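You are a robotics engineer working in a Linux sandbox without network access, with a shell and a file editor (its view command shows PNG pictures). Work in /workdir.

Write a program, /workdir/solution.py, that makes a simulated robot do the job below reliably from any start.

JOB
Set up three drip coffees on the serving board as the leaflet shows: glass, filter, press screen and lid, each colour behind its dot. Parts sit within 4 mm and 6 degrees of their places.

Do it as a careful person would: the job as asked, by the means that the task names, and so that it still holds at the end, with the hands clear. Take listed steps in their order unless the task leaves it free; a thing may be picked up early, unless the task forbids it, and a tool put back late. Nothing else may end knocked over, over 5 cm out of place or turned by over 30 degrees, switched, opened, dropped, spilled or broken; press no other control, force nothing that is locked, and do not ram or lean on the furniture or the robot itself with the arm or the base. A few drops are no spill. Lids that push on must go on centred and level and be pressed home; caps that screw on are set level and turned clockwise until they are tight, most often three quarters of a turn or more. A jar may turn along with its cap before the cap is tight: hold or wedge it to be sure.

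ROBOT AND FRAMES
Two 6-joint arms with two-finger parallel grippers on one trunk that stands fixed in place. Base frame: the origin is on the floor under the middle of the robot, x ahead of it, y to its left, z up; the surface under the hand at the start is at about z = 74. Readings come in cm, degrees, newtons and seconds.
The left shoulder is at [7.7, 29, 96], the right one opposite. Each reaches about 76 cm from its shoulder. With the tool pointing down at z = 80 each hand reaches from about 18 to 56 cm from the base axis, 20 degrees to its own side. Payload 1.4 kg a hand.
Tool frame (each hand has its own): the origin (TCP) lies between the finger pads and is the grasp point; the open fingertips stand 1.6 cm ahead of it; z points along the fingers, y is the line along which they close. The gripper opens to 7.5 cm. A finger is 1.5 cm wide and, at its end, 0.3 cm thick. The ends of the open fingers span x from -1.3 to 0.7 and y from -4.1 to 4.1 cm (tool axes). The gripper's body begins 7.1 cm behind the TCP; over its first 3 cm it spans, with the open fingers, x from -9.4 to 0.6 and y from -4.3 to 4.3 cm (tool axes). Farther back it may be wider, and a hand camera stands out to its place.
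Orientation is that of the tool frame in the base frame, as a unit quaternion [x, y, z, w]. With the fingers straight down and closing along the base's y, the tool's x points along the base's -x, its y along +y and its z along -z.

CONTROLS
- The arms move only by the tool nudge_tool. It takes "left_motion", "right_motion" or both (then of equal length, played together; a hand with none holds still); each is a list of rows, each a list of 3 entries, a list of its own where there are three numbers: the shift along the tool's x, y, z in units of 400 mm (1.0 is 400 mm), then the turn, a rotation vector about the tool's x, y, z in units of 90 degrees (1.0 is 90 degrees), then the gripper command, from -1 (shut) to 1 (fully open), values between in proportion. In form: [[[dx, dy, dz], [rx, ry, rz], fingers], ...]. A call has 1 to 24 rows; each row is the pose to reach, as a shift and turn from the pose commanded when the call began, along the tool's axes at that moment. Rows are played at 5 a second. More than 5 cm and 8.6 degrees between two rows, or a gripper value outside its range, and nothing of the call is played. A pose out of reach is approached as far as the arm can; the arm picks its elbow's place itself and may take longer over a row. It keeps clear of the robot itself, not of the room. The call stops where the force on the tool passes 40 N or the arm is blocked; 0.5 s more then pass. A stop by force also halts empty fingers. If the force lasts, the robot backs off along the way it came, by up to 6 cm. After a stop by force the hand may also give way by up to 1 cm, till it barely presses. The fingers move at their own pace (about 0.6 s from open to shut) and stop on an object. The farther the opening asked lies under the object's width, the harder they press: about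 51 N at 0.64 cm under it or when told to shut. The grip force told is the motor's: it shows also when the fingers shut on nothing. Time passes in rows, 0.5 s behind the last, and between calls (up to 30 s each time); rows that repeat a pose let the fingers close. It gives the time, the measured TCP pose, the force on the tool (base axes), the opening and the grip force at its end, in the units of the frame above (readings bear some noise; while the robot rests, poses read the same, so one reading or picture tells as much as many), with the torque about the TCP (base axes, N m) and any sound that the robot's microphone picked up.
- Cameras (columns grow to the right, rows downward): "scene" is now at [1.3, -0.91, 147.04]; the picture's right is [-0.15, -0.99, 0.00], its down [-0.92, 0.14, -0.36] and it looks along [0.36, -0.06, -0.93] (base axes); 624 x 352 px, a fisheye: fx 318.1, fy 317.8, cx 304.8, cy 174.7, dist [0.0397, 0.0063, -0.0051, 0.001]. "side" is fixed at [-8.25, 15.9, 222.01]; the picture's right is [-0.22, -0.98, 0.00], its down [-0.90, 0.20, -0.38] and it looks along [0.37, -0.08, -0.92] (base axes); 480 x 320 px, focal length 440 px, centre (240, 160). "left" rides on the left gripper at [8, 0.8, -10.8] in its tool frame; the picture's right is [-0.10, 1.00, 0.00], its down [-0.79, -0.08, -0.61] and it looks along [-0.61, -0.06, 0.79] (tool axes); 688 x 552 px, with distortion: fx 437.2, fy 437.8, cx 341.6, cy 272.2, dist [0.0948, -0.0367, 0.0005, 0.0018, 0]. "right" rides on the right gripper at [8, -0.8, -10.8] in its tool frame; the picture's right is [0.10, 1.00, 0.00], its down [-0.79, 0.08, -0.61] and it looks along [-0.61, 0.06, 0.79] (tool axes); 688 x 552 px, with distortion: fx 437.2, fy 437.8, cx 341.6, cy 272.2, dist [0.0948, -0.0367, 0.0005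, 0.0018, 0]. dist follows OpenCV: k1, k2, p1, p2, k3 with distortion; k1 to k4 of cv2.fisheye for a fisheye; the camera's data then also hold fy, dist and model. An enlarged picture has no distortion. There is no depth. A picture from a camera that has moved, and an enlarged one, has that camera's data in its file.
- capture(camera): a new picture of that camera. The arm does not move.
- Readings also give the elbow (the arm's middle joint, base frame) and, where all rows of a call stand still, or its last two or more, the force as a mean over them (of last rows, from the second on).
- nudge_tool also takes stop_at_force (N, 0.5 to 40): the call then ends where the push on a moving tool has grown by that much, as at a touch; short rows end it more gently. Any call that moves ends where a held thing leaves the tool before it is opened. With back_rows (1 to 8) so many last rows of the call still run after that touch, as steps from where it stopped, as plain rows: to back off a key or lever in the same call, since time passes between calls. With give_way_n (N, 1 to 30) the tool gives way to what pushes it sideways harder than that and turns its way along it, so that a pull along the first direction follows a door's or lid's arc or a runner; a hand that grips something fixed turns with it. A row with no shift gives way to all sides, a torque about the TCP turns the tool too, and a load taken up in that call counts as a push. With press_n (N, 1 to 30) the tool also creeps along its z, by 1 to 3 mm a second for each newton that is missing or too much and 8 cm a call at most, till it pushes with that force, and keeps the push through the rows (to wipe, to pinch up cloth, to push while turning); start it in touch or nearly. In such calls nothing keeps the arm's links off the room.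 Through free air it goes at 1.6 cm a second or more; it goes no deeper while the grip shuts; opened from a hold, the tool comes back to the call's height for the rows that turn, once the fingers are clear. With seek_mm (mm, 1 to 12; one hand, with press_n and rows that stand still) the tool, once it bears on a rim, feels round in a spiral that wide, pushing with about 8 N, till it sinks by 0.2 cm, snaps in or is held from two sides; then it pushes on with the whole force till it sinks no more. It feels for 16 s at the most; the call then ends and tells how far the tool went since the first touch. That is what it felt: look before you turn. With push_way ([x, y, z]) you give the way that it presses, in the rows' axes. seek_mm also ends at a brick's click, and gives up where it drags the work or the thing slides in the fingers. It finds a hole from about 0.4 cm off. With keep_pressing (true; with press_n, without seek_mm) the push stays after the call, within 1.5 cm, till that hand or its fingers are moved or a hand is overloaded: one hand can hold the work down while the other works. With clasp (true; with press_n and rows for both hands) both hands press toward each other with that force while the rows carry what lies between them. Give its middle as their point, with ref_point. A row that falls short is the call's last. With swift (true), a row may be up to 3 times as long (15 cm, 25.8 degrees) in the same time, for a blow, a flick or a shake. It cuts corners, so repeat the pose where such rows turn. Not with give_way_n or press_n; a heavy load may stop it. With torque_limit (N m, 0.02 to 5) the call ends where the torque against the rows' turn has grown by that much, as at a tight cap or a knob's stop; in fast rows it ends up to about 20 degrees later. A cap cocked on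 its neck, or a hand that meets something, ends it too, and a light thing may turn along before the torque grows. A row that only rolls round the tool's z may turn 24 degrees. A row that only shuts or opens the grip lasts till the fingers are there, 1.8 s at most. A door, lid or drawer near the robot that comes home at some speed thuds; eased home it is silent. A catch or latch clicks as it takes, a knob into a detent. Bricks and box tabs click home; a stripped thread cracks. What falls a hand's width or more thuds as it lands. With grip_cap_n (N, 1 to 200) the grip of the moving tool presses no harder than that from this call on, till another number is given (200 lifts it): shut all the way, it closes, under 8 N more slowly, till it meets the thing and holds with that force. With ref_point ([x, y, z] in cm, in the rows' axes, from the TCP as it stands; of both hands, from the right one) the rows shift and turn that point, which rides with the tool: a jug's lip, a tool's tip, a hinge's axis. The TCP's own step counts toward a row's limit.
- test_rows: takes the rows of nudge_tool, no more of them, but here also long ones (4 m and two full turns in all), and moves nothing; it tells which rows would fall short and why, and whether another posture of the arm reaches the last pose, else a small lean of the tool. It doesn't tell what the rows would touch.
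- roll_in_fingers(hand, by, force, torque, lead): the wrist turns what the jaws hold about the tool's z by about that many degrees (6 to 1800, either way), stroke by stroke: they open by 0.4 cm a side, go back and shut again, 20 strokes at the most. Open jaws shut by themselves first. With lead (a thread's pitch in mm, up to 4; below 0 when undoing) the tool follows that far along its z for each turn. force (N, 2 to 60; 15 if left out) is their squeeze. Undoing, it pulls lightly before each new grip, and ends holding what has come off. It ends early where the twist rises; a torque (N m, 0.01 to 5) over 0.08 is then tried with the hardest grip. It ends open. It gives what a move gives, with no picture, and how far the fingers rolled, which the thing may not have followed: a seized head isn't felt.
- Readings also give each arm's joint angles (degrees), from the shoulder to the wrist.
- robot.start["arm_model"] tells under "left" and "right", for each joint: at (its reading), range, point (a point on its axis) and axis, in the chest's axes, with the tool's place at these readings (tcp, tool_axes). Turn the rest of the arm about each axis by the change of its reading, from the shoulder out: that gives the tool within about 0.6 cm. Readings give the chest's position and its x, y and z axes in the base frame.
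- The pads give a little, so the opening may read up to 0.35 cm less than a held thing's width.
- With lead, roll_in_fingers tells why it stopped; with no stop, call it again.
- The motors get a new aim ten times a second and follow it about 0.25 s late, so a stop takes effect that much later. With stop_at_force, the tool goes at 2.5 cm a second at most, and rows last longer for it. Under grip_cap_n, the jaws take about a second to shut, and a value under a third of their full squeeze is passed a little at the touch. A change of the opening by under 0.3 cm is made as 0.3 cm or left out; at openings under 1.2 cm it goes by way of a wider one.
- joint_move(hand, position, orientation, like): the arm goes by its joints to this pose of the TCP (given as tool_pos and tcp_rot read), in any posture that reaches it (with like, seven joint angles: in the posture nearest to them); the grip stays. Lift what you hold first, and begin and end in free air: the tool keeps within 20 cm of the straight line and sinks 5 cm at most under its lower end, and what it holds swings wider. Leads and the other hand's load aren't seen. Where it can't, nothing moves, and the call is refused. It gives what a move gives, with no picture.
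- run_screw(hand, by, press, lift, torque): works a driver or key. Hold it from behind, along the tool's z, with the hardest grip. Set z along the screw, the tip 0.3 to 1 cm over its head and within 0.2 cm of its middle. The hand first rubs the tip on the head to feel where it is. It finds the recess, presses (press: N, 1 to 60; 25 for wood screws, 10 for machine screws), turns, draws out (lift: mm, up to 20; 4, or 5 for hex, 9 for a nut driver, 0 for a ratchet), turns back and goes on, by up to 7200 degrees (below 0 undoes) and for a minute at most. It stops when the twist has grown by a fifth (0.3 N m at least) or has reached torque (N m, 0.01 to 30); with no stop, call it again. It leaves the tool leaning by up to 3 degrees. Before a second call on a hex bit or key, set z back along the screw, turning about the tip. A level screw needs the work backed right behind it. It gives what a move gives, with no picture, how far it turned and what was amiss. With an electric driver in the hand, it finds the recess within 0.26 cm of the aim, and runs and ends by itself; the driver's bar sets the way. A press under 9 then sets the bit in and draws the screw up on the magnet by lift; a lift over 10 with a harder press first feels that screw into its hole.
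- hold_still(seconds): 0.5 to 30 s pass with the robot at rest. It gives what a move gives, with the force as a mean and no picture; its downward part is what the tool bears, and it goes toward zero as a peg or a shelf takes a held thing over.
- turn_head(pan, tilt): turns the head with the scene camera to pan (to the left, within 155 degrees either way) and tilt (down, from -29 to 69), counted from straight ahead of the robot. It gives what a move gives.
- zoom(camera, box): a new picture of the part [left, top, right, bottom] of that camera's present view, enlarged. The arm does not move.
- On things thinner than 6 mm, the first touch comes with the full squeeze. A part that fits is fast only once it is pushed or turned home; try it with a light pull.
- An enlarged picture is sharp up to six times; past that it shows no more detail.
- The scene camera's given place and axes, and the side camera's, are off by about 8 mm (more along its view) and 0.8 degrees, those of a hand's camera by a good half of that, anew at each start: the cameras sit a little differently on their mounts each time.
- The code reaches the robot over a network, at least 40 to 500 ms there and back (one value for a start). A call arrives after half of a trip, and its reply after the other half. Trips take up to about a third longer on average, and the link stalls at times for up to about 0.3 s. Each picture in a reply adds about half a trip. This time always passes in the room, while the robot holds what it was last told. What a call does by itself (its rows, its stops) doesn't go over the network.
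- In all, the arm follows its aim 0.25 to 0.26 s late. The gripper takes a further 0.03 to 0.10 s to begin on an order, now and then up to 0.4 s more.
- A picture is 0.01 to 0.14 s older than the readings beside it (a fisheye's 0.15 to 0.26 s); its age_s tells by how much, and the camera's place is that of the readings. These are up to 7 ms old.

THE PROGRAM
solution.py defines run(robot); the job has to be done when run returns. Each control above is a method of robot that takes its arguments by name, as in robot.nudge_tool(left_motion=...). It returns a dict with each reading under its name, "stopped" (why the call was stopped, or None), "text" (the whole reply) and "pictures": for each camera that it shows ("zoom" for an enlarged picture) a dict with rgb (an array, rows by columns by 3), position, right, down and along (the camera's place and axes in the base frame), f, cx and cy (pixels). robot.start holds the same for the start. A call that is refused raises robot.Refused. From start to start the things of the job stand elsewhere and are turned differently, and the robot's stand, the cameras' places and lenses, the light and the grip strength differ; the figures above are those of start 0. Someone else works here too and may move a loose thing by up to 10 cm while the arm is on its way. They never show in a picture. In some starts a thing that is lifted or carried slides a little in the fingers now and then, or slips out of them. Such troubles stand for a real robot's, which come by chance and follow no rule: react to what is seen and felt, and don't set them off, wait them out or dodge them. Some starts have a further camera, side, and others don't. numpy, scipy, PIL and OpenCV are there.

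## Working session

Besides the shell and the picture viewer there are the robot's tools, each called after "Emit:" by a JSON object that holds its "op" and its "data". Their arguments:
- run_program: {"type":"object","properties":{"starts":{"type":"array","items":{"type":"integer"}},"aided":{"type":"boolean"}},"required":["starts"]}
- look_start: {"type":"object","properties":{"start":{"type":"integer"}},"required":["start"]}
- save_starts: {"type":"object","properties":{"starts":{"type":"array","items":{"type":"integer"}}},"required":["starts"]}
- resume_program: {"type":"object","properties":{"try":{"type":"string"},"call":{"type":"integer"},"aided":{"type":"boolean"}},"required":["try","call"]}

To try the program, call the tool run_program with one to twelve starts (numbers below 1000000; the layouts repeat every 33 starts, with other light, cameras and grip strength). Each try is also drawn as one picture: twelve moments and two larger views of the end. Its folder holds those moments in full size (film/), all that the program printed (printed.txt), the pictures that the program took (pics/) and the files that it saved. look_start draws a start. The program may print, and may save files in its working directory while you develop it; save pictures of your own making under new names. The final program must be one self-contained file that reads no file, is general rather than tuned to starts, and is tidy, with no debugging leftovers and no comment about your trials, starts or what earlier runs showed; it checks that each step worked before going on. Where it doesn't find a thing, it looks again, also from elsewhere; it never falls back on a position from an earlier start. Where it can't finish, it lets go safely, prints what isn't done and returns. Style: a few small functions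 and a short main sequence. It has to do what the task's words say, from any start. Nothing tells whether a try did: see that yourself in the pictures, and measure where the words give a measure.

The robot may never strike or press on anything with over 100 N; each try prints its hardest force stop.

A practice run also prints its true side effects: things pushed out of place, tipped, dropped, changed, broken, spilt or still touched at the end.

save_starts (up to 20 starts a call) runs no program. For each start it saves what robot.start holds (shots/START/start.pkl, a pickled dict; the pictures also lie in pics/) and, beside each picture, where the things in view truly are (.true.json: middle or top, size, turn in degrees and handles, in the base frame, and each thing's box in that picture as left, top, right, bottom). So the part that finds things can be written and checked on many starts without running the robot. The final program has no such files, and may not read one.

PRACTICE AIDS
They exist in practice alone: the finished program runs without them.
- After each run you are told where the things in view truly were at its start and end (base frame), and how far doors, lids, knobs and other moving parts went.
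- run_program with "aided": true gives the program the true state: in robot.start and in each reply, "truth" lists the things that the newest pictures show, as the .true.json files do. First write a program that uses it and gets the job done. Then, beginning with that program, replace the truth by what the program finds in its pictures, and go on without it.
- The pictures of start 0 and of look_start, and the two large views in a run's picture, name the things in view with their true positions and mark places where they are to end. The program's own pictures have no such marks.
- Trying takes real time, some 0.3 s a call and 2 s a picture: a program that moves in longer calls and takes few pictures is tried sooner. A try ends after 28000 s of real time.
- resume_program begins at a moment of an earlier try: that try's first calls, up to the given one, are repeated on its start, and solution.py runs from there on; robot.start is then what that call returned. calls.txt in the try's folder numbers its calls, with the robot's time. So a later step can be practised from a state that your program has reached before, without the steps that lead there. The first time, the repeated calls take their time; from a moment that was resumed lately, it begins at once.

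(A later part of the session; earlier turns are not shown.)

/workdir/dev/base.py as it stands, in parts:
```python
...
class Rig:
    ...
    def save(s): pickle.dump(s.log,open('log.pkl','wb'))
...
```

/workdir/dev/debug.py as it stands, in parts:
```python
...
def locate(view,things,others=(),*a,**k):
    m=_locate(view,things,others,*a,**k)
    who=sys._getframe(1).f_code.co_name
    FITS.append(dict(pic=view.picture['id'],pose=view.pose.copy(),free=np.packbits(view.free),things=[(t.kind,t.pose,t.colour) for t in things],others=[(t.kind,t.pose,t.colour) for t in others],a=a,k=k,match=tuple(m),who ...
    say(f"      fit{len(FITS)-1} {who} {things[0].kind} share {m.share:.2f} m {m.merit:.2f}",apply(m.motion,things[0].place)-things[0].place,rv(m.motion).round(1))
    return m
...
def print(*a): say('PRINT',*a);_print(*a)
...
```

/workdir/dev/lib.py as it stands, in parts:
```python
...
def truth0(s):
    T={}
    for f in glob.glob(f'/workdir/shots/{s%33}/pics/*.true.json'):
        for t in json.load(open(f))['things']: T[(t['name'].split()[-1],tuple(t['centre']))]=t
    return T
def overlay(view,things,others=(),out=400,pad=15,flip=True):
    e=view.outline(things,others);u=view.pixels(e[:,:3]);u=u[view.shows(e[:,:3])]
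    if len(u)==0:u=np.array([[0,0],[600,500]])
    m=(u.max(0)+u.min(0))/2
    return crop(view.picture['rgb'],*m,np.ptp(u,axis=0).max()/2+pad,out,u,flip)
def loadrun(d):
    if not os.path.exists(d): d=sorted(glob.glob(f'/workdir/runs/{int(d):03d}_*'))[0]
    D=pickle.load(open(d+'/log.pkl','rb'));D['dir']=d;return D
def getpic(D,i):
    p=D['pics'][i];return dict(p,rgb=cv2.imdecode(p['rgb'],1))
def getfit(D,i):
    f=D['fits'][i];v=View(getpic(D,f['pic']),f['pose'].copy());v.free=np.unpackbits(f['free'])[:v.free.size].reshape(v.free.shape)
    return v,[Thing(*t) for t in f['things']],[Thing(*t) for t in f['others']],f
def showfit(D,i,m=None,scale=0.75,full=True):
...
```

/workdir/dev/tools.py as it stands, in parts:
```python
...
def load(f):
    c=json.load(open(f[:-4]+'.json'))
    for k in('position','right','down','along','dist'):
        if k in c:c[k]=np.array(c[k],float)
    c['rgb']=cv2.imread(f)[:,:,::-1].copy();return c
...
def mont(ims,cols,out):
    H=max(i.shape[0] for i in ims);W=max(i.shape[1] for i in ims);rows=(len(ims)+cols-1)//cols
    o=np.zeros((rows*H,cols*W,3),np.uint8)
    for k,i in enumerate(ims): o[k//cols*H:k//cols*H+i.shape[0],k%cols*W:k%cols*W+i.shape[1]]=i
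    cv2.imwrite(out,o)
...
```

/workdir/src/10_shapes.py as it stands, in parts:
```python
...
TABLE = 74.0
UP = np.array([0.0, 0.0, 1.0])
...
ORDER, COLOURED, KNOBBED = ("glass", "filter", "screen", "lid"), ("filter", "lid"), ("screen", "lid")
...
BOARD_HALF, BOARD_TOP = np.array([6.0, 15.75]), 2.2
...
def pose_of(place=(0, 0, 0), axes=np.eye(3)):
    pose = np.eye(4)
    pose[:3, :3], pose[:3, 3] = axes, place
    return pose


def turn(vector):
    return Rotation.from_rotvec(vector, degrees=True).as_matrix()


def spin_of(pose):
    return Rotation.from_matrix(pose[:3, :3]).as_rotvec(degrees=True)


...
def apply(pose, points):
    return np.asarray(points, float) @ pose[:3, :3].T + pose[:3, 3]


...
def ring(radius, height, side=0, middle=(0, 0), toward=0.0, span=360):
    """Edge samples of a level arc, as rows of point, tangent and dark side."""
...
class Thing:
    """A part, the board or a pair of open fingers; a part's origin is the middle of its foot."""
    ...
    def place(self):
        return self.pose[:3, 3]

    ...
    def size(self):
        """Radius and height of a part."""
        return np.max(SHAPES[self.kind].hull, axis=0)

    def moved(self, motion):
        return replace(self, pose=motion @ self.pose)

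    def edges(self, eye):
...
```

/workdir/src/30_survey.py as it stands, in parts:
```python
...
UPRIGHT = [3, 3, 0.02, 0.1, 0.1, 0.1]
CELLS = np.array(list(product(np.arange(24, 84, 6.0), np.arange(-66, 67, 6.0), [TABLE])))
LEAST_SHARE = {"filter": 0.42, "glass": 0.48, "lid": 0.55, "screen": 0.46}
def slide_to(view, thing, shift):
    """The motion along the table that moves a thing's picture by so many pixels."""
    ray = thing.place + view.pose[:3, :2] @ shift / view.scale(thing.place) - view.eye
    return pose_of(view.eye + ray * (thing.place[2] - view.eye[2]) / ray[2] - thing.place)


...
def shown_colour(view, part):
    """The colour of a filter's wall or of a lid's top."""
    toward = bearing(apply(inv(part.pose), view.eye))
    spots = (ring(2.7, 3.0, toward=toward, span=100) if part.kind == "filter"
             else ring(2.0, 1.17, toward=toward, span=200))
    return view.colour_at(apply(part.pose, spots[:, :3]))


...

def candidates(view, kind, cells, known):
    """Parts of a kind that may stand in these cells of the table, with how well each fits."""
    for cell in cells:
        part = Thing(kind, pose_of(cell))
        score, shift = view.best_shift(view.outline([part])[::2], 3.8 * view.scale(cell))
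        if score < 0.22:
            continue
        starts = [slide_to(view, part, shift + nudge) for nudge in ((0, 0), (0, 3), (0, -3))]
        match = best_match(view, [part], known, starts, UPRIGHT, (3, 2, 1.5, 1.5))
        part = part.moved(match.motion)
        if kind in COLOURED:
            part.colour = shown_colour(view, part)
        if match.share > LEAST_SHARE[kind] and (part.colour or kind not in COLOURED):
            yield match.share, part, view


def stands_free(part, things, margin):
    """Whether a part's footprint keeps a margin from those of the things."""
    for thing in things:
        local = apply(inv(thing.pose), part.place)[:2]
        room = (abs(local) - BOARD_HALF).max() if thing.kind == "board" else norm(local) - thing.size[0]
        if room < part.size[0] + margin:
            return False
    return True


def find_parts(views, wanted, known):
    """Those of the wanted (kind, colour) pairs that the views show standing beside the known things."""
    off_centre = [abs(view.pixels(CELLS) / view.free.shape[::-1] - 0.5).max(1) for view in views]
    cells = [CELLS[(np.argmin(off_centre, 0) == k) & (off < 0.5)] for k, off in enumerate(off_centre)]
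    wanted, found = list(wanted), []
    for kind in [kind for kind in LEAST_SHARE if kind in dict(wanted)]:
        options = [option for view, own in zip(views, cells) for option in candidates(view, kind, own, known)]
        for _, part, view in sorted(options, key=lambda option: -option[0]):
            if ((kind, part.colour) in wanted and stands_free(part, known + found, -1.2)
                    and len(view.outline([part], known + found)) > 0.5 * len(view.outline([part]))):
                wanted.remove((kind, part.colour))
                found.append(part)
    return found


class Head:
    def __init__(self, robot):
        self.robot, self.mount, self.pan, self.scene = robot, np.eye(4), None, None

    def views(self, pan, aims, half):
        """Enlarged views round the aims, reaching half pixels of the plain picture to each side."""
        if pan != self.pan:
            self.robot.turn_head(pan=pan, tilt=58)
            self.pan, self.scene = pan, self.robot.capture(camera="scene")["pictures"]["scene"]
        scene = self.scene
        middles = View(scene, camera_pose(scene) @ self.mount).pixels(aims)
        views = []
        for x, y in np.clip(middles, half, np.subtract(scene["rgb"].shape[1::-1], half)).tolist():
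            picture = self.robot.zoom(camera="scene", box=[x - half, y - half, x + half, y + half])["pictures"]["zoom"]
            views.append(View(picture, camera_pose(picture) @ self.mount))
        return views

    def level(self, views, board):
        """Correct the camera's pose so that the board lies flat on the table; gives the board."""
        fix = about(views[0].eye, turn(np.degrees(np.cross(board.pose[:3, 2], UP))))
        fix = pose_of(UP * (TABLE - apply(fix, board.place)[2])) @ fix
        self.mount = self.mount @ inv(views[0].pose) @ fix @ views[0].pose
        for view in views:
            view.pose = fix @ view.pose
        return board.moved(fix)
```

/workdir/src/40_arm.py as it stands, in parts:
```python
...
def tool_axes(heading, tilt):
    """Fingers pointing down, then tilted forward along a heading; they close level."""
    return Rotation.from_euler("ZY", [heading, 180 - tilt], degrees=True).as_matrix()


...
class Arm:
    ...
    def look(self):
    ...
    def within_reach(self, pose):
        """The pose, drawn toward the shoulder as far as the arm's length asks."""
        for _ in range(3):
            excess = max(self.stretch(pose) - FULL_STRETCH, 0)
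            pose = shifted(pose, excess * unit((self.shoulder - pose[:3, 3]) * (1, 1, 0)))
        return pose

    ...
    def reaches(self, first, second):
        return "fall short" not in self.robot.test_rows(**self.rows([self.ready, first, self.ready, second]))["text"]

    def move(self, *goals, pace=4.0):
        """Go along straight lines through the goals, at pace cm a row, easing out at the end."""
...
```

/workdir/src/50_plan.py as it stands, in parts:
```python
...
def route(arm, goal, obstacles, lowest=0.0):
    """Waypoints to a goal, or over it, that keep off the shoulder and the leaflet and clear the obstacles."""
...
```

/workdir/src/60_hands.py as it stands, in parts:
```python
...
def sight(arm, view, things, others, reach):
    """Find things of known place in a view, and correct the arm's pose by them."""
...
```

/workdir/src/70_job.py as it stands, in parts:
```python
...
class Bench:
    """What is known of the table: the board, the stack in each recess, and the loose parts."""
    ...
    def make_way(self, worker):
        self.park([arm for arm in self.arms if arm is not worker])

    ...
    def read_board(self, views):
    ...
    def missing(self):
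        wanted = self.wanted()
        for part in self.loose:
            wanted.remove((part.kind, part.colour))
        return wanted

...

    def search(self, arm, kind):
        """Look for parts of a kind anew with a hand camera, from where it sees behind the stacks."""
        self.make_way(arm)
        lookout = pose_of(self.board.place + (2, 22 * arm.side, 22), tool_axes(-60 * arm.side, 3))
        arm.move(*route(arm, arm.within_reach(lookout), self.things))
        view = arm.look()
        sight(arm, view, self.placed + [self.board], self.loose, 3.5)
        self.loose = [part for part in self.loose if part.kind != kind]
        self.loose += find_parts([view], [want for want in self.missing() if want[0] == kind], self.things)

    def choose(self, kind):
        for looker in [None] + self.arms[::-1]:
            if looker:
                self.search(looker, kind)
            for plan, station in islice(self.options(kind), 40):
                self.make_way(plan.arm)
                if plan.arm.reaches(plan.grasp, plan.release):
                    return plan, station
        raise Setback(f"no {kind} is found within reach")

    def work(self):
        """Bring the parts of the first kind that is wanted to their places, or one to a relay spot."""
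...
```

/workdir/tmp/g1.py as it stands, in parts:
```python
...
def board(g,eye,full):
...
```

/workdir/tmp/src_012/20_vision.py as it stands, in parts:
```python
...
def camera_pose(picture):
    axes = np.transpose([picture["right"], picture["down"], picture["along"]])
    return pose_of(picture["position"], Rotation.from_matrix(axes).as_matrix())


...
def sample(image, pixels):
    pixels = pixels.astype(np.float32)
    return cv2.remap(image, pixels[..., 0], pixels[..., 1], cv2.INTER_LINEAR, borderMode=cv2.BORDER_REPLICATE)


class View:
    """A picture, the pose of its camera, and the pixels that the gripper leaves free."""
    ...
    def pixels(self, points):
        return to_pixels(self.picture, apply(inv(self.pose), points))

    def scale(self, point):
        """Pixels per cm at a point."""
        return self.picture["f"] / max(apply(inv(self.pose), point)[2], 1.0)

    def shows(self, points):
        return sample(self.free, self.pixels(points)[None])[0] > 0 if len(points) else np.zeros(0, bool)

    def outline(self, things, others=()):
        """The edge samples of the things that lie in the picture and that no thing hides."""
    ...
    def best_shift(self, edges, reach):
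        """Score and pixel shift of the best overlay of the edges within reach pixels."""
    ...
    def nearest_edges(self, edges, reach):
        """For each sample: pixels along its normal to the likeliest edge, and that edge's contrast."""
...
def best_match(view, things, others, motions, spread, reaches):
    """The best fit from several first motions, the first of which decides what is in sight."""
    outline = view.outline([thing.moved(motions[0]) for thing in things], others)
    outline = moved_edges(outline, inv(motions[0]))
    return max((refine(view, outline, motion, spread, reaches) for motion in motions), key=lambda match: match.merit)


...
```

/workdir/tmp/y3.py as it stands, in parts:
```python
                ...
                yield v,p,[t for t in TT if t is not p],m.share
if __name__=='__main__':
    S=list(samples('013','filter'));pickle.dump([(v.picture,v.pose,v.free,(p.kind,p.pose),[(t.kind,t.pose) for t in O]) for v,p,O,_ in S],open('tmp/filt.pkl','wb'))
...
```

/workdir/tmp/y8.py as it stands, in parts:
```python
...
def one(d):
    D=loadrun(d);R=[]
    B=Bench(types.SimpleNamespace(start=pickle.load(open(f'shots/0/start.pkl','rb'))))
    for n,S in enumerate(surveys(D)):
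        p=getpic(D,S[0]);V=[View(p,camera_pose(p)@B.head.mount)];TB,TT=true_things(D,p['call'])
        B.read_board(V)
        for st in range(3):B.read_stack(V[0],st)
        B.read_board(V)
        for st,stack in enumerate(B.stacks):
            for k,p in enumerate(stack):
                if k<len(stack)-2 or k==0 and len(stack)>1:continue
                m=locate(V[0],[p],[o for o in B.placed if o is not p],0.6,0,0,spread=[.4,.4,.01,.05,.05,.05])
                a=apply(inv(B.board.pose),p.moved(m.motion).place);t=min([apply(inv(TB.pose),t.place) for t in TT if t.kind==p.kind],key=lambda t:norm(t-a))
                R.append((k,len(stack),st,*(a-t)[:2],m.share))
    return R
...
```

```bash
cd /workdir && grep -B7 -A1 "held thing left" runs/015_start9/out.txt runs/015_start17/out.txt -h | grep -vE "^ +(fit|err)" | cut -c1-150; grep -E "TAKE|PRINT|SURVEY|FORCED" runs/015_start17/out.txt | cut -c1-200 | tail -32; grep -E "TAKE|PRINT|SURVEY|FORCED" runs/015_start13/out.txt | cut -c1-200 | tail -22
```

```text
312 t501 l rows 6 [49.51  3.24 89.65] F [-0.2  0.3  2.5] gap 2.11 0.1   
314 t503 l rows 4 [49.52  3.39 88.27] F [-1.3 -1.   1.3] gap 2.11 0.1   
315 t504 l rows 2 [49.62  3.21 88.13] F [-3.6  1.8 -1.1] gap 2.11 0.1   
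316 t506 l rows 5 [49.56  3.1  88.03] F [ 6.4 -2.9  1.4] gap 1.28 22.5   
317 t508 l rows 4 [49.64  3.23 92.38] F [ 0.   0.2 -0.4] gap 0.0 32.1 stopped in row 4 (left hand): the held thing left the tool; the commanded pose i
PRINT Looking again: the left arm did not get there (stopped in row 4 (left hand): the held thing left the tool; the commanded pose is now the measure
318 t509 l rows 5 [49.64  3.22 92.38] F [0.2 0.5 0.6] gap 0.99 0.0   
--
199 t364 l rows 6 [36.61 -2.4  78.69] F [ 2.1 -3.3 -1.2] gap 4.52 0.1   
201 t367 l rows 4 [36.84 -2.28 77.24] F [-2.6  1.7  1.8] gap 4.52 0.0   
202 t370 l rows 5 [36.89 -2.33 77.22] F [ 0.1 -0.4  1.1] gap 1.28 19.7   
203 t372 l rows 4 [36.85 -2.34 81.46] F [ 0.2  0.5 -3.4] gap 1.28 19.6   
PUT [54.48 18.52 84.49] head -13
204 t374 l rows 14 [41.68  4.21 86.73] F [-0.6 -0.1  0.3] gap 0.0 39.2 stopped in row 5 (left hand): the held thing left the tool; the commanded pose 
PRINT Looking again: the left arm did not get there (stopped in row 5 (left hand): the held thing left the tool; the commanded pose is now the measure
205 t376 l rows 5 [41.68  4.21 86.73] F [-0.5  0.3  0. ] gap 1.0 0.0   
--
213 t398 l rows 6 [39.32  1.44 78.39] F [ 3.4 -2.5 -0.6] gap 4.48 0.1   
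215 t400 l rows 3 [39.55  1.71 77.37] F [-0.2  0.3  1.6] gap 4.48 0.1   
216 t404 l rows 5 [39.52  1.69 77.3 ] F [-0.8  0.2 -0.3] gap 1.28 19.7   
217 t405 l rows 4 [39.45  1.79 81.57] F [ 1.6 -1.7 -1.7] gap 1.28 18.9   
PUT [54.49 18.52 84.48] head -13
218 t409 l rows 12 [51.38 17.51 94.89] F [-0.9  0.2 -1.6] gap 0.0 38.7 stopped in row 11 (left hand): the held thing left the tool; the commanded pose
PRINT Looking again: the left arm did not get there (stopped in row 11 (left hand): the held thing left the tool; the commanded pose is now the measur
219 t411 l rows 5 [51.39 17.52 94.89] F [0.  0.1 0.9] gap 1.0 0.1   
TAKE right screen  [ 58.52 -15.12  74.  ] tilt 42 head 16
PRINT Looking again: the filter is not where it was.
SURVEY [53.62  8.   73.99] [3, 2, 2] [array([-0.11, -0.06]), array([ 0.05, -0.13]), array([ 0.09, -0.06])] missing [('screen', '')] off-table []
TAKE right screen  [ 59.91 -14.64  74.  ] tilt 42 head 16
TAKE left screen  [54.01 46.36 74.  ] tilt 39 head 19
PRINT Looking again: the screen is not where it was.
SURVEY [53.63  8.01 73.98] [3, 3, 2] [array([-0.12, -0.06]), array([0.16, 0.21]), array([ 0.1 , -0.06])] missing [('screen', '')] off-table []
TAKE right screen  [ 47.52 -21.    74.  ] tilt 33 head 12
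PRINT Looking again: the screen is not where it was.
FORCED 1 3
SURVEY [53.54  8.   73.99] [3, 2, 2] [array([-0.08, -0.02]), array([ 0.05, -0.13]), array([ 0.1 , -0.06])] missing [('screen', '')] off-table [('screen', array([54.69,  8.21, 84.49]), 0)]
TAKE right screen  [54.69  8.21 84.49] tilt 42 head 38
PRINT Looking again: no screen is found within reach.
SURVEY [53.63  8.   73.98] [3, 2, 3] [array([-0.12, -0.06]), array([0.06, 0.1 ]), array([-0.12,  0.15])] missing [('screen', '')] off-table []
TAKE right screen  [ 48.6  -24.03  74.  ] tilt 42 head 56
PRINT Looking again: the screen is not where it was.
SURVEY [53.54  8.   74.  ] [3, 2, 3] [array([-0.09, -0.06]), array([0.06, 0.1 ]), array([-0.11,  0.15])] missing [('screen', '')] off-table []
TAKE left screen  [44.36 36.25 74.  ] tilt 30 head 9
PRINT Looking again: the screen is not where it was.
SURVEY [53.54  8.01 73.99] [3, 2, 3] [array([-0.1 , -0.05]), array([0.06, 0.1 ]), array([-0.11,  0.16])] missing [('screen', '')] off-table []
TAKE left screen  [44.63 35.04 74.  ] tilt 36 head 7
PRINT Looking again: the screen is not where it was.
SURVEY [53.64  7.97 74.  ] [3, 2, 3] [array([-0.09, -0.06]), array([0.06, 0.09]), array([-0.11,  0.16])] missing [('screen', '')] off-table []
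TAKE left screen  [44.51 36.96 74.  ] tilt 33 head 10
PRINT Looking again: the screen is not where it was.
SURVEY [53.64  7.96 74.  ] [3, 2, 3] [array([-0.09, -0.06]), array([0.06, 0.09]), array([-0.12,  0.16])] missing [('screen', '')] off-table []
TAKE left screen  [43.99 35.31 74.  ] tilt 39 head 8
PRINT Looking again: the screen is not where it was.
SURVEY [53.63  8.   73.99] [3, 2, 3] [array([-0.1 , -0.05]), array([0.06, 0.1 ]), array([-0.13,  0.15])] missing [('screen', '')] off-table []
TAKE left screen  [44.72 35.47 74.  ] tilt 30 head 8
PRINT Looking again: the screen is not where it was.
PRINT Not done: red lid, screen, yellow lid, blue lid
TAKE right filter blue [33.65 -0.04 74.  ] tilt 27 head 47
FORCED 2 2
SURVEY [49.18 -6.65 74.  ] [2, 2, 1] [array([-0.06,  0.  ]), array([ 0.02, -0.06]), array([ 0.14, -0.12])] missing [('screen', '')] off-table [('filter', array([ 50.52, -17.22,  82.1 ]), 0)]
TAKE right filter blue [ 50.52 -17.22  82.1 ] tilt 27 head 16
SURVEY [49.18 -6.65 74.  ] [2, 2, 2] [array([-0.06,  0.  ]), array([ 0.02, -0.06]), array([ 0.19, -0.03])] missing [('screen', '')] off-table []
TAKE right screen  [ 51.64 -29.76  74.  ] tilt 27 head 0
TAKE right screen  [ 44.53 -30.42  74.  ] tilt 27 head -1
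PRINT Looking again: no screen is found within reach.
FORCED 0 3
SURVEY [49.18 -6.65 74.  ] [2, 3, 2] [array([-0.06,  0.  ]), array([-0.01,  0.03]), array([ 0.18, -0.03])] missing [('screen', '')] off-table [('screen', array([50.24,  3.96, 84.5 ]), 0)]
TAKE right screen  [50.24  3.96 84.5 ] tilt 27 head 38
PRINT Looking again: no screen is found within reach.
SURVEY [49.18 -6.65 74.  ] [2, 3, 3] [array([-0.03,  0.21]), array([-0.01,  0.02]), array([0.09, 0.04])] missing [('screen', '')] off-table []
TAKE right screen  [ 60.38 -22.8   74.  ] tilt 27 head 44
SURVEY [49.17 -6.65 74.01] [3, 3, 3] [array([0.14, 0.06]), array([-0.  ,  0.03]), array([0.09, 0.03])] missing [] off-table []
TAKE right lid red [ 33.71 -42.16  74.  ] tilt 27 head -24
TAKE right lid yellow [ 50.11 -39.48  74.  ] tilt 27 head -12
TAKE right lid blue [ 67.87 -44.67  74.  ] tilt 36 head -13
FORCED 1 4
SURVEY [49.18 -6.65 74.  ] [4, 3, 4] [array([-0.05,  0.08]), array([-0.  ,  0.03]), array([ 0.06, -0.03])] missing [] off-table [('lid', array([50.14, -6.54, 87.3 ]), 0)]
TAKE right lid yellow [50.14 -6.54 87.3 ] tilt 27 head 28
SURVEY [49.18 -6.65 74.  ] [4, 4, 4] [array([-0.05,  0.08]), array([-0.08,  0.09]), array([ 0.06, -0.03])] missing [] off-table []
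```

View /workdir/runs/015_start17/film.png

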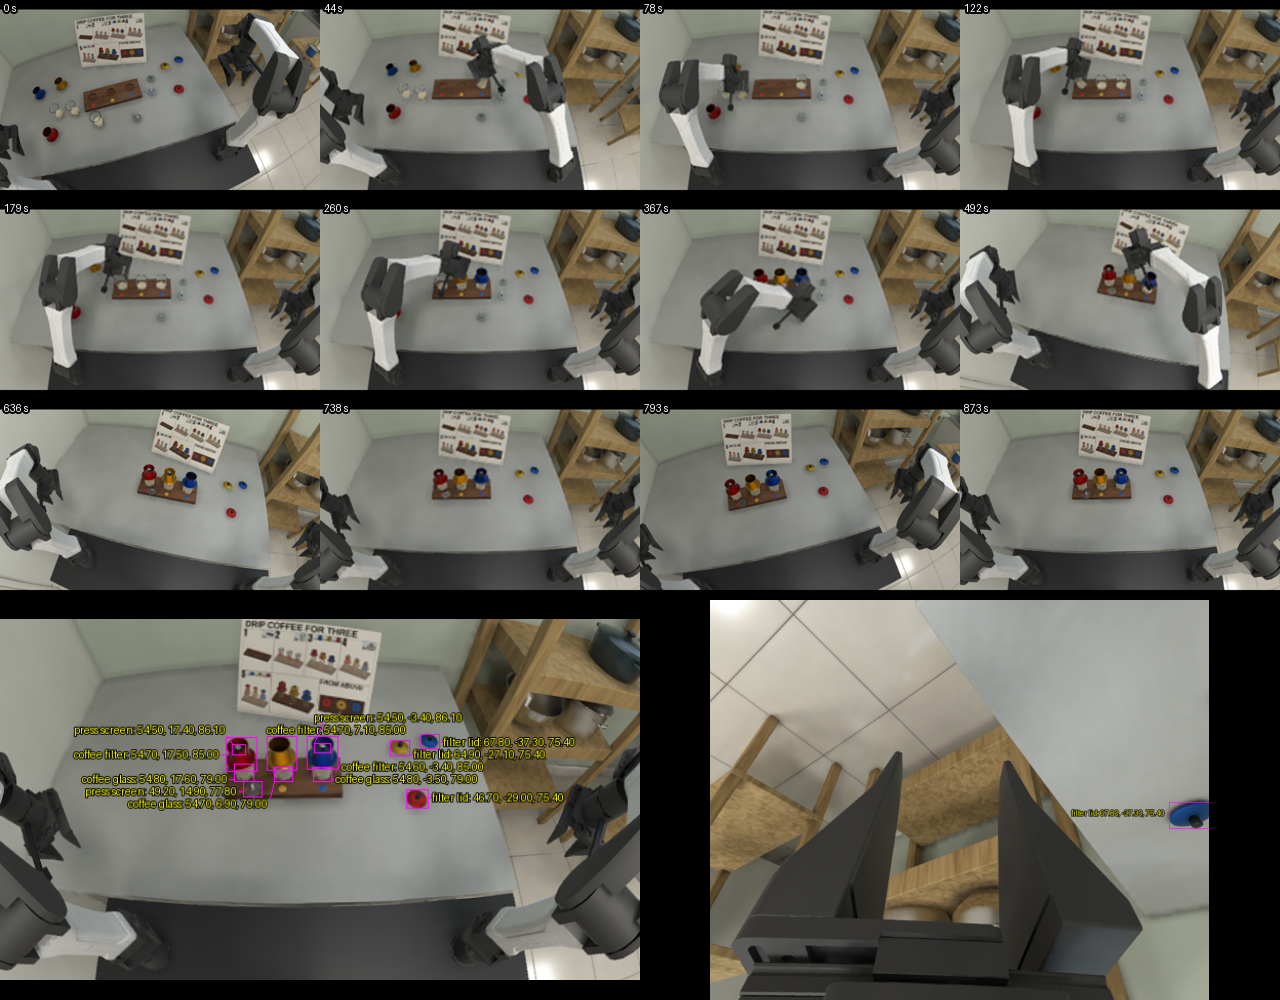

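```bash
cd /workdir && cat > tmp/z1.py <<'E'
exec(open('/workdir/dev/lib.py').read())
ims=[]
for d,ks in(('015_start13',(0,1,-1)),('015_start17',(0,1,-1))):
    D=loadrun('runs/'+d);I=[s['fit'] for s in D['sights'] if s['who']=='search'];print(d,I,[D['fits'][i]['match'][1].round(2) for i in I])
    ims+=[showfit(D,I[k],scale=0.8) for k in ks]
mont(ims,3,'tmp/m.png')
E
python3 tmp/z1.py
```

```text
015_start13 [289, 290, 332, 333, 362, 363] [np.float64(0.65), np.float64(0.64), np.float64(0.65), np.float64(0.65), np.float64(0.68), np.float64(0.69)]
015_start17 [362, 392, 393, 434, 435, 464, 465, 495, 525, 555, 585, 615] [np.float64(0.5), np.float64(0.51), np.float64(0.54), np.float64(0.52), np.float64(0.54), np.float64(0.51), np.float64(0.57), np.float64(0.49), np.float64(0.49), np.float64(0.49), np.float64(0.51), np.float64(0.49)]
```

View /workdir/tmp/m.png

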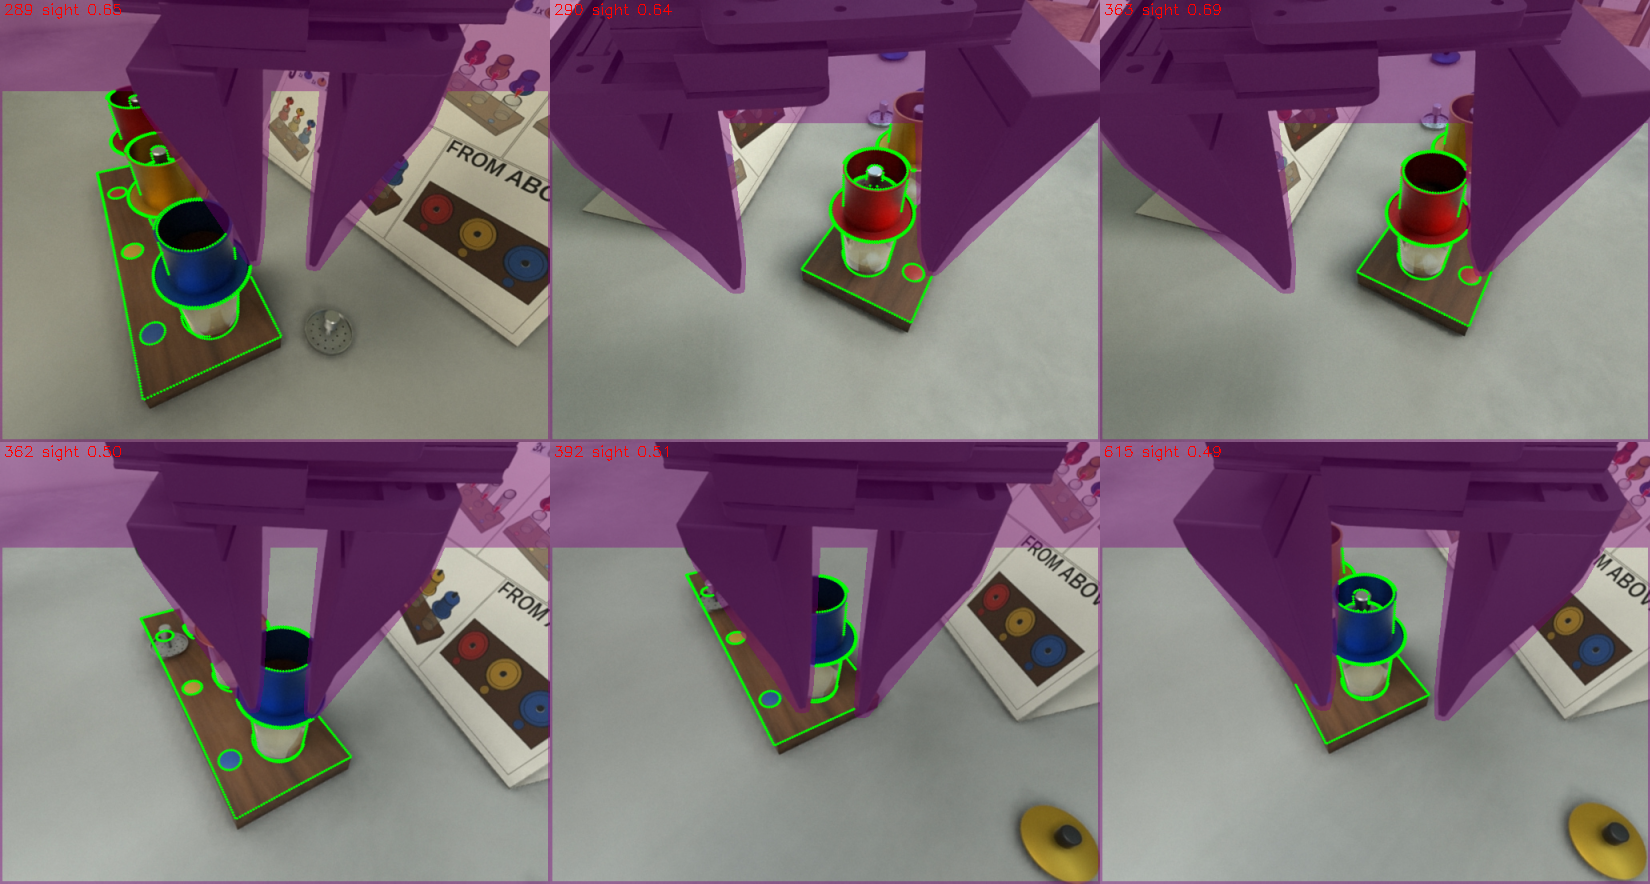

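```bash
cd /workdir && cat > tmp/z2.py <<'E'
exec(open('/workdir/dev/lib.py').read())
for d in ('015_start13','015_start17'):
    D=loadrun('runs/'+d)
    for i in [s['fit'] for s in D['sights'] if s['who']=='search'][:6]:
        v,T,O,f=getfit(D,i);v.pose=inv(f['match'][0])@v.pose
        off=abs(v.pixels(CELLS)/v.free.shape[::-1]-0.5).max(1)
        print(d,i,[(round(s,2),p.place[:2].round(1).tolist(),round(v.shows(p.edges(v.eye)[:,:3]).mean(),2)) for s,p,_ in candidates(v,'screen',CELLS[off<0.5],T+O)])
D=loadrun('runs/015_start13')
for e in D['log']:
    if e['name']=='test_rows' and 'fall short' in e['text']: print(e['n'],e['text'][:260])
E
python3 tmp/z2.py | cut -c1-330 | head -32
```

```text
015_start13 289 [(np.float64(0.63), [48.0, 3.0], np.float64(1.0)), (np.float64(0.72), [48.3, 2.6], np.float64(1.0)), (np.float64(0.56), [49.7, -3.6], np.float64(1.0))]
015_start13 290 []
015_start13 332 [(np.float64(0.74), [48.4, 2.7], np.float64(1.0)), (np.float64(0.48), [47.7, 19.0], np.float64(1.0)), (np.float64(0.46), [75.2, 5.0], np.float64(0.23))]
015_start13 333 []
015_start13 362 [(np.float64(0.46), [50.5, -16.5], np.float64(1.0)), (np.float64(0.62), [50.0, -2.9], np.float64(0.92)), (np.float64(0.69), [48.5, 3.3], np.float64(1.0)), (np.float64(0.47), [47.9, 19.3], np.float64(0.83)), (np.float64(0.5), [47.9, 19.2], np.float64(0.83)), (np.float64(0.66), [47.9, 19.2], np.float64(0.81))]
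015_start13 363 [(np.float64(0.69), [60.4, -22.8], np.float64(0.44)), (np.float64(0.67), [55.9, -17.8], np.float64(1.0))]
015_start17 362 [(np.float64(0.87), [55.1, -1.6], np.float64(1.0)), (np.float64(0.59), [55.8, 3.5], np.float64(0.71)), (np.float64(0.46), [54.9, -1.5], np.float64(1.0))]
015_start17 392 [(np.float64(0.67), [57.5, 0.7], np.float64(0.69))]
015_start17 393 [(np.float64(0.51), [47.5, -20.6], np.float64(0.06)), (np.float64(0.53), [49.6, 13.9], np.float64(0.52)), (np.float64(0.54), [49.6, 13.9], np.float64(0.52)), (np.float64(0.55), [61.8, -2.7], np.float64(0.38)), (np.float64(0.88), [63.8, 4.9], np.float64(1.0)), (np.float64(0.85), [64.0, 5.4], np.float64(1.0)), (np.
015_start17 434 [(np.float64(0.54), [53.0, 9.5], np.float64(0.2)), (np.float64(0.47), [54.9, -1.4], np.float64(0.85)), (np.float64(0.82), [64.1, 11.4], np.float64(1.0))]
015_start17 435 [(np.float64(0.5), [49.4, 14.1], np.float64(0.52)), (np.float64(0.53), [62.1, -5.7], np.float64(0.12)), (np.float64(0.53), [62.2, -2.7], np.float64(0.38)), (np.float64(0.6), [64.8, 5.5], np.float64(1.0)), (np.float64(0.58), [60.2, 13.7], np.float64(1.0)), (np.float64(0.52), [65.3, 3.3], np.float64(1.0))]
015_start17 464 [(np.float64(0.57), [57.4, 0.4], np.float64(0.7)), (np.float64(0.73), [64.7, 11.7], np.float64(0.84)), (np.float64(0.48), [78.3, 2.9], np.float64(0.03)), (np.float64(0.48), [65.3, 13.4], np.float64(0.8))]
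```

```bash
cd /workdir && python3 - <<'E'
def sub(f,a,b):
    s=open(f).read();assert s.count(a)==1,(f,a,s.count(a));open(f,'w').write(s.replace(a,b))
f='src/30_survey.py'
s=open(f).read();a=s.index('def candidates');b=s.index('class Head')
s=s[:a]+'''def candidates(view, kind, cells, known):
    """Parts of a kind that may stand in these cells, with how well each fits."""
    for cell in cells:
        part = Thing(kind, pose_of(cell))
        score, shift = view.best_shift(view.outline([part])[::2], 3.8 * view.scale(cell))
        if score < 0.2:
            continue
        part = part.moved(slide_to(view, part, shift))
        _, shift = view.best_shift(view.outline([part], known)[::2], 1.2 * view.scale(part.place))
        starts = [slide_to(view, part, shift + nudge) for nudge in ((0, 0), (0, 3), (0, -3))]
        match = best_match(view, [part], known, starts, UPRIGHT, (3, 2, 1.5, 1.5))
        part = part.moved(match.motion)
        if kind in COLOURED:
            part.colour = shown_colour(view, part)
        if (match.share > LEAST_SHARE[kind] and (part.colour or kind not in COLOURED)
                and view.shows(part.edges(view.eye)[:, :3]).mean() > 0.7):
            yield match.share, part, view


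def stands_free(part, things, margin):
    """Whether a part keeps a margin from the things; over the table's height it has to be on the board."""
    for thing in things:
        local = apply(inv(thing.pose), part.place)
        room = (abs(local[:2]) - BOARD_HALF).max() if thing.kind == "board" else norm(local[:2]) - thing.size[0]
        if room > 0 if thing.kind == "board" and local[2] > 1 else room < part.size[0] + margin:
            return False
    return True


def find_parts(views, wanted, known):
    """Those of the wanted (kind, colour) pairs that the views show beside the known things, the board first."""
    cells = np.vstack([TABLE_CELLS, apply(known[0].pose, BOARD_CELLS)])
    off_centre = [abs(view.pixels(cells) / view.free.shape[::-1] - 0.5).max(1) for view in views]
    shares = [cells[(np.argmin(off_centre, 0) == k) & (off < 0.5)] for k, off in enumerate(off_centre)]
    wanted, found = list(wanted), []
    for kind in [kind for kind in LEAST_SHARE if kind in dict(wanted)]:
        options = [option for view, own in zip(views, shares) for option in candidates(view, kind, own, known)]
        for _, part, view in sorted(options, key=lambda option: -option[0]):
            if ((kind, part.colour) in wanted and stands_free(part, known + found, -1.2)
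                    and len(view.outline([part], known + found)) > 0.5 * len(view.outline([part]))):
                wanted.remove((kind, part.colour))
                found.append(part)
    return found


'''+s[b:]
s=s.replace('''CELLS = np.array(list(product(np.arange(24, 84, 6.0), np.arange(-66, 67, 6.0), [TABLE])))''','''TABLE_CELLS = list(product(range(24, 84, 6), range(-66, 67, 6), [TABLE]))
BOARD_CELLS = list(product((-4, 3), range(-15, 16, 5), [BOARD_TOP]))''')
open(f,'w').write(s)
f='src/70_job.py'
s=open(f).read();a=s.index('    def search');b=s.index('            for plan, station in islice')
s=s[:a]+'''    def search(self, arm, kind):
        """Look for parts of a kind anew with a hand camera, from where it sees along the board's far side."""
        self.make_way(arm)
        lookout = pose_of(self.board.place + (4, 17 * arm.side, 22), tool_axes(0, 22) @ turn(75 * arm.side * UP))
        arm.opening = 7.5
        arm.move(*route(arm, arm.within_reach(lookout), self.things))
        view = arm.look()
        sight(arm, view, self.placed + [self.board], self.loose, 3.5)
        doubted = [part for part in self.loose if part.kind == kind]
        self.loose = [part for part in self.loose if part not in doubted]
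        self.loose += find_parts([view], [want for want in self.missing() if want[0] == kind], self.things)
        for part in doubted:
            if (kind, part.colour) in self.missing() and stands_free(part, self.loose, -1.2):
                self.loose.append(part)

    def choose(self, kind):
        """A plan that an arm can play; where there is none, or after misses, the hands look round first."""
        for looker in [self.arms[self.misses % 2] if self.misses > 2 else None] + self.arms[::-1]:
            if looker:
                self.search(looker, kind)
'''+s[b:]
open(f,'w').write(s)
E
cat > tmp/z2.py <<'E'
exec(open('/workdir/dev/lib.py').read())
import time
for d in ('015_start13','015_start17'):
    D=loadrun('runs/'+d)
    for i in [s['fit'] for s in D['sights'] if s['who']=='search'][:8]:
        v,T,O,f=getfit(D,i);v.pose=inv(f['match'][0])@v.pose;t=time.time()
        print(d,i,[p.place.round(1).tolist() for p in find_parts([v],[('screen','')]*3,T[::-1]+O)],round(time.time()-t,1))
for side in (1,-1):
    R=tool_axes(0,22)@turn(75*side*UP);print(side,R@[-0.61,0,0.79],R@[8,0,-10.8])
E
python3 tmp/z2.py
```

```text
015_start13 289 [] 1.0
015_start13 290 [] 0.7
015_start13 332 [] 1.0
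015_start13 333 [] 0.7
015_start13 362 [] 1.0
015_start13 363 [] 0.7
015_start17 362 [[49.1, 15.8, 76.2]] 0.9
015_start17 392 [] 0.7
015_start17 393 [] 0.7
015_start17 434 [] 0.8
015_start17 435 [] 0.8
015_start17 464 [] 0.8
015_start17 465 [] 0.8
015_start17 495 [] 0.7
1 [ 0.44 -0.59 -0.67] [-5.97  7.73  9.24]
-1 [ 0.44  0.59 -0.67] [-5.97 -7.73  9.24]
```

```bash
cd /workdir && cat > tmp/z3.py <<'E'
exec(open('/workdir/dev/lib.py').read())
D=loadrun('runs/015_start13');ims=[]
for i in (289,332):
    v,T,O,f=getfit(D,i);v.pose=inv(f['match'][0])@v.pose
    for cell in ((60,-24,74),(60,-18,74),(66,-24,74),(60.4,-22.8,74)):
        part=Thing('screen',pose_of(cell));score,shift=v.best_shift(v.outline([part])[::2],3.8*v.scale(cell));part=part.moved(slide_to(v,part,shift))
        s2,shift=v.best_shift(v.outline([part],T)[::2],1.2*v.scale(part.place))
        m=best_match(v,[part],T,[slide_to(v,part,shift+n) for n in((0,0),(0,3),(0,-3))],UPRIGHT,(3,2,1.5,1.5));print(cell,round(score,2),round(s2,2),part.place,part.moved(m.motion).place,round(m.share,2))
    ims.append(overlay(v,[part.moved(m.motion)]))
    m=locate(v,[part],T,1,1.5,3);print('free',part.moved(m.motion).place,m.share,spin_of(m.motion));ims.append(overlay(v,[part.moved(m.motion)]))
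mont(ims,4,'tmp/m.png')
E
python3 tmp/z3.py
```

```text
(60, -24, 74) 0.55 0.54 [ 60.16 -22.8   74.  ] [ 60.16 -22.85  74.  ] 0.44
(60, -18, 74) 0.46 0.54 [ 60.5  -22.87  74.  ] [ 60.15 -22.85  74.  ] 0.44
(66, -24, 74) 0.33 0.5 [ 61.67 -23.6   74.  ] [ 60.37 -22.99  74.  ] 0.35
(60.4, -22.8, 74) 0.53 0.54 [ 60.17 -22.88  74.  ] [ 60.27 -22.84  74.  ] 0.44
free [ 60.36 -22.68  73.54] 0.47782549154390214 [-0.37  2.32  0.  ]
(60, -24, 74) 0.56 0.55 [ 60.1  -22.92  74.  ] [ 60.25 -22.86  74.  ] 0.43
(60, -18, 74) 0.48 0.55 [ 60.53 -22.82  74.  ] [ 60.17 -22.85  74.  ] 0.44
(66, -24, 74) 0.32 0.52 [ 61.25 -24.18  74.  ] [ 60.27 -23.01  74.  ] 0.42
(60.4, -22.8, 74) 0.55 0.55 [ 60.31 -22.95  74.  ] [ 60.21 -22.86  74.  ] 0.44
free [ 60.51 -22.6   73.09] 0.5040412803831404 [-2.67  1.64  0.  ]
```

View /workdir/tmp/m.png

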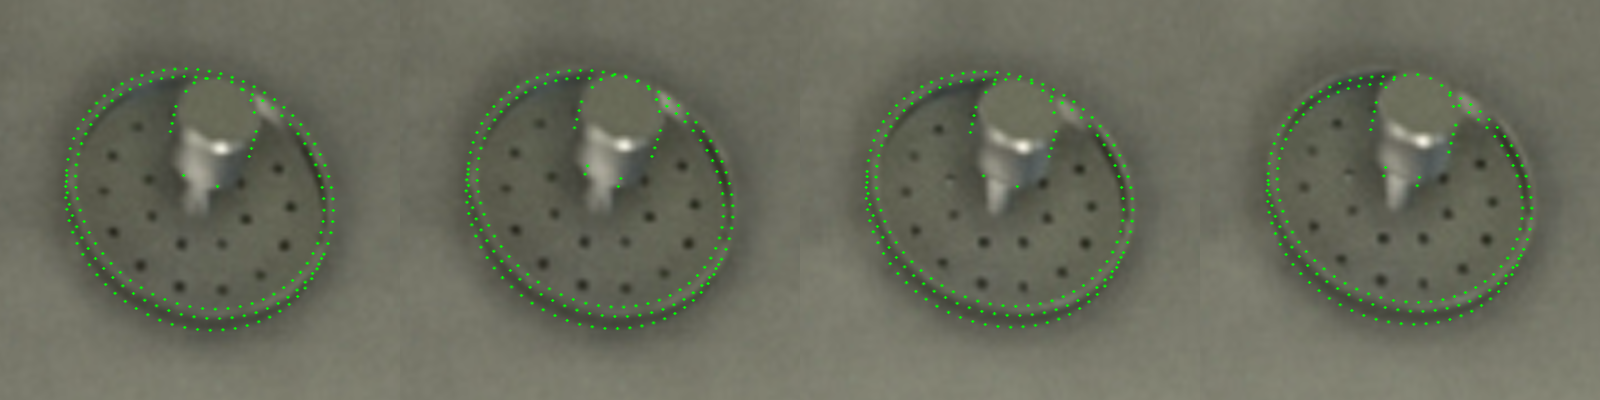

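```bash
cd /workdir && cat > tmp/z4.py <<'E'
exec(open('/workdir/dev/lib.py').read())
import types
from multiprocessing import Pool
def surveys(D):
    z=[i for i,p in enumerate(D['pics']) if 'dist' not in p];return [z[k:k+3] for k in range(0,len(z),3)]
def one(d):
    D=loadrun(d);R=[];s=int(d.split('start')[1]);T=truth0(s)
    B=Bench(types.SimpleNamespace(start=pickle.load(open(f'shots/0/start.pkl','rb'))))
    S=surveys(D)[0];V=[View(p,camera_pose(p)) for p in (getpic(D,i) for i in S)];B.read_board(V)
    cells=np.vstack([TABLE_CELLS,apply(B.board.pose,BOARD_CELLS)])
    oc=[abs(v.pixels(cells)/v.free.shape[::-1]-0.5).max(1) for v in V];sh=[cells[(np.argmin(oc,0)==k)&(o<0.5)] for k,o in enumerate(oc)]
    found=[]
    for kind in LEAST_SHARE:
        LEAST_SHARE[kind]=0.25;opts=sorted([o for v,own in zip(V,sh) for o in candidates(v,kind,own,B.things)],key=lambda o:-o[0]);n=0
        for share,p,v in opts:
            if stands_free(p,B.things+found,-1.2) and len(v.outline([p],found))>0.5*len(v.outline([p])):
                true=min(norm(np.array(c[:2])-p.place[:2]) for k,c in T if k==kind)<2.6 and p.place[2]<75
                other=min(norm(np.array(c[:2])-p.place[:2]) for k,c in T if k in ORDER)<5
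                if true:found.append(p)
                score=v.best_shift(v.outline([p]),2)[0]
                if true or not other:R.append((s,ORDER.index(kind),true,share,score,*p.place))
    return R
if __name__=='__main__':
    ds={}
    for d in sorted(glob.glob('runs/01[1235]_*')): ds[d.split('start')[1]]=d
    R=np.array(sum(Pool(2).map(one,list(ds.values())),[]));np.save('tmp/z4.npy',R);print(len(ds))
    for k in range(4):
        t=R[(R[:,1]==k)&(R[:,2]==1)];f=R[(R[:,1]==k)&(R[:,2]==0)];print(ORDER[k],len(t),'true share',np.percentile(t[:,3],[0,5,50]),'score',np.percentile(t[:,4],[0,5,50]))
        for nm,g in(('far',f[f[:,5]>66]),('near',f[f[:,5]<=66])):
            print('   false',nm,len(g),[tuple(np.round(x[[0,3,4,5,6,7]],2).tolist()) for x in g[np.argsort(-g[:,3])[:3]]])
E
time python3 tmp/z4.py
```

```text
23
glass 69 true share [0.67 0.69 0.77] score [0.68 0.69 0.76]
   false far 82 [(30.0, 0.32, 0.36, 72.48, 6.35, 74.0), (30.0, 0.31, 0.36, 72.47, 6.35, 74.0), (11.0, 0.3, 0.34, 67.98, 4.04, 74.0)]
   false near 180 [(9.0, 0.35, 0.45, 40.0, -38.36, 74.0), (9.0, 0.35, 0.45, 40.0, -38.36, 74.0), (9.0, 0.35, 0.45, 40.0, -38.36, 74.0)]
filter 69 true share [0.63 0.66 0.68] score [0.79 0.8  0.83]
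   false far 22 [(3.0, 0.3, 0.38, 81.82, -72.67, 74.0), (9.0, 0.27, 0.5, 72.52, -26.43, 74.0), (4.0, 0.27, 0.39, 82.28, -71.72, 74.0)]
   false near 22 [(3.0, 0.27, 0.43, 52.62, -61.6, 74.0), (3.0, 0.27, 0.43, 52.62, -61.59, 74.0), (3.0, 0.27, 0.43, 52.62, -61.59, 74.0)]
screen 69 true share [0.47 0.5  0.56] score [0.61 0.63 0.67]
   false far 537 [(19.0, 0.4, 0.62, 75.53, 20.0, 74.0), (6.0, 0.39, 0.61, 75.17, 12.92, 74.0), (30.0, 0.39, 0.67, 81.29, -5.43, 74.0)]
   false near 510 [(5.0, 0.42, 0.63, 53.85, 17.57, 76.2), (17.0, 0.41, 0.62, 53.69, 18.23, 76.2), (18.0, 0.4, 0.64, 53.82, -4.44, 76.2)]
lid 69 true share [0.66 0.7  0.77] score [0.78 0.78 0.8 ]
   false far 213 [(14.0, 0.4, 0.58, 75.15, -19.18, 74.0), (22.0, 0.4, 0.59, 74.84, -25.82, 74.0), (30.0, 0.39, 0.58, 77.61, -19.54, 74.0)]
   false near 237 [(5.0, 0.36, 0.63, 54.12, 17.98, 76.2), (5.0, 0.35, 0.65, 54.41, 7.45, 76.2), (5.0, 0.35, 0.63, 54.49, 17.7, 76.2)]
real	2m11.721s
user	4m13.558s
sys	0m0.720s
```

```bash
cd /workdir && python3 - <<'E'
s=open('tmp/z4.py').read()
s=s.replace("for kind in LEAST_SHARE:","for kind in ['screen']:").replace("LEAST_SHARE[kind]=0.25","LEAST_SHARE[kind]=0.33")
s=s.replace("score=v.best_shift(v.outline([p]),2)[0]","""e=v.outline([p]);off,con=v.nearest_edges(e,1.5)
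                rgb=sample(v.image,v.pixels(apply(p.pose,np.vstack([ring(r,0.3)[:,:3] for r in(1.2,1.8)])))[None])[0];grey=np.median(rgb.min(1)/rgb.max(1))
                rgb=sample(v.image,v.pixels(apply(p.pose,ring(3.4,0,toward=180,span=220)[:,:3]))[None])[0];sur=np.median(abs(rgb-np.median(rgb,0)).max(1))/np.median(rgb)
                score=[np.mean(con/(con+c)*np.exp(-(off/w)**2)) for c,w in((.02,1),(.01,1),(.02,.7))]+[grey,sur]""").replace("share,score,*p.place","share,*score,*p.place")
s=s[:s.index('    for k in range(4):')]+"""    t=R[R[:,2]==1];f=R[R[:,2]==0]
    print('true',len(t),np.percentile(t[:,3:9],[0,5,50,100],axis=0),sep='\\n')
    for nm,g in(('far',f[f[:,9]>66]),('board',f[f[:,11]>75]),('near',f[(f[:,9]<=66)&(f[:,11]<75)])):
        print(nm,len(g));print(np.percentile(g[:,3:9],[0,5,50,95,100],axis=0)) if len(g) else 0
"""
open('tmp/z5.py','w').write(s)
E
python3 tmp/z5.py
```

```text
23
true
69
[[0.47 0.52 0.54 0.38 0.74 0.01]
 [0.5  0.56 0.58 0.42 0.8  0.01]
 [0.56 0.61 0.63 0.47 0.9  0.02]
 [0.62 0.67 0.69 0.53 0.97 0.04]]
far 177
[[0.33 0.36 0.37 0.26 0.06 0.01]
 [0.33 0.37 0.39 0.28 0.08 0.04]
 [0.35 0.4  0.43 0.3  0.5  0.16]
 [0.38 0.43 0.47 0.33 0.96 0.47]
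 [0.4  0.45 0.49 0.36 0.97 0.54]]
board 249
[[0.33 0.38 0.4  0.26 0.46 0.04]
 [0.34 0.39 0.41 0.28 0.47 0.05]
 [0.37 0.42 0.45 0.32 0.52 0.07]
 [0.39 0.45 0.48 0.34 0.6  0.08]
 [0.42 0.49 0.52 0.38 0.63 0.09]]
near 33
[[0.33 0.39 0.42 0.29 0.08 0.07]
 [0.33 0.4  0.42 0.3  0.9  0.09]
 [0.35 0.41 0.45 0.31 0.95 0.15]
 [0.38 0.45 0.5  0.35 0.97 0.25]
 [0.39 0.47 0.51 0.37 0.99 0.35]]
```

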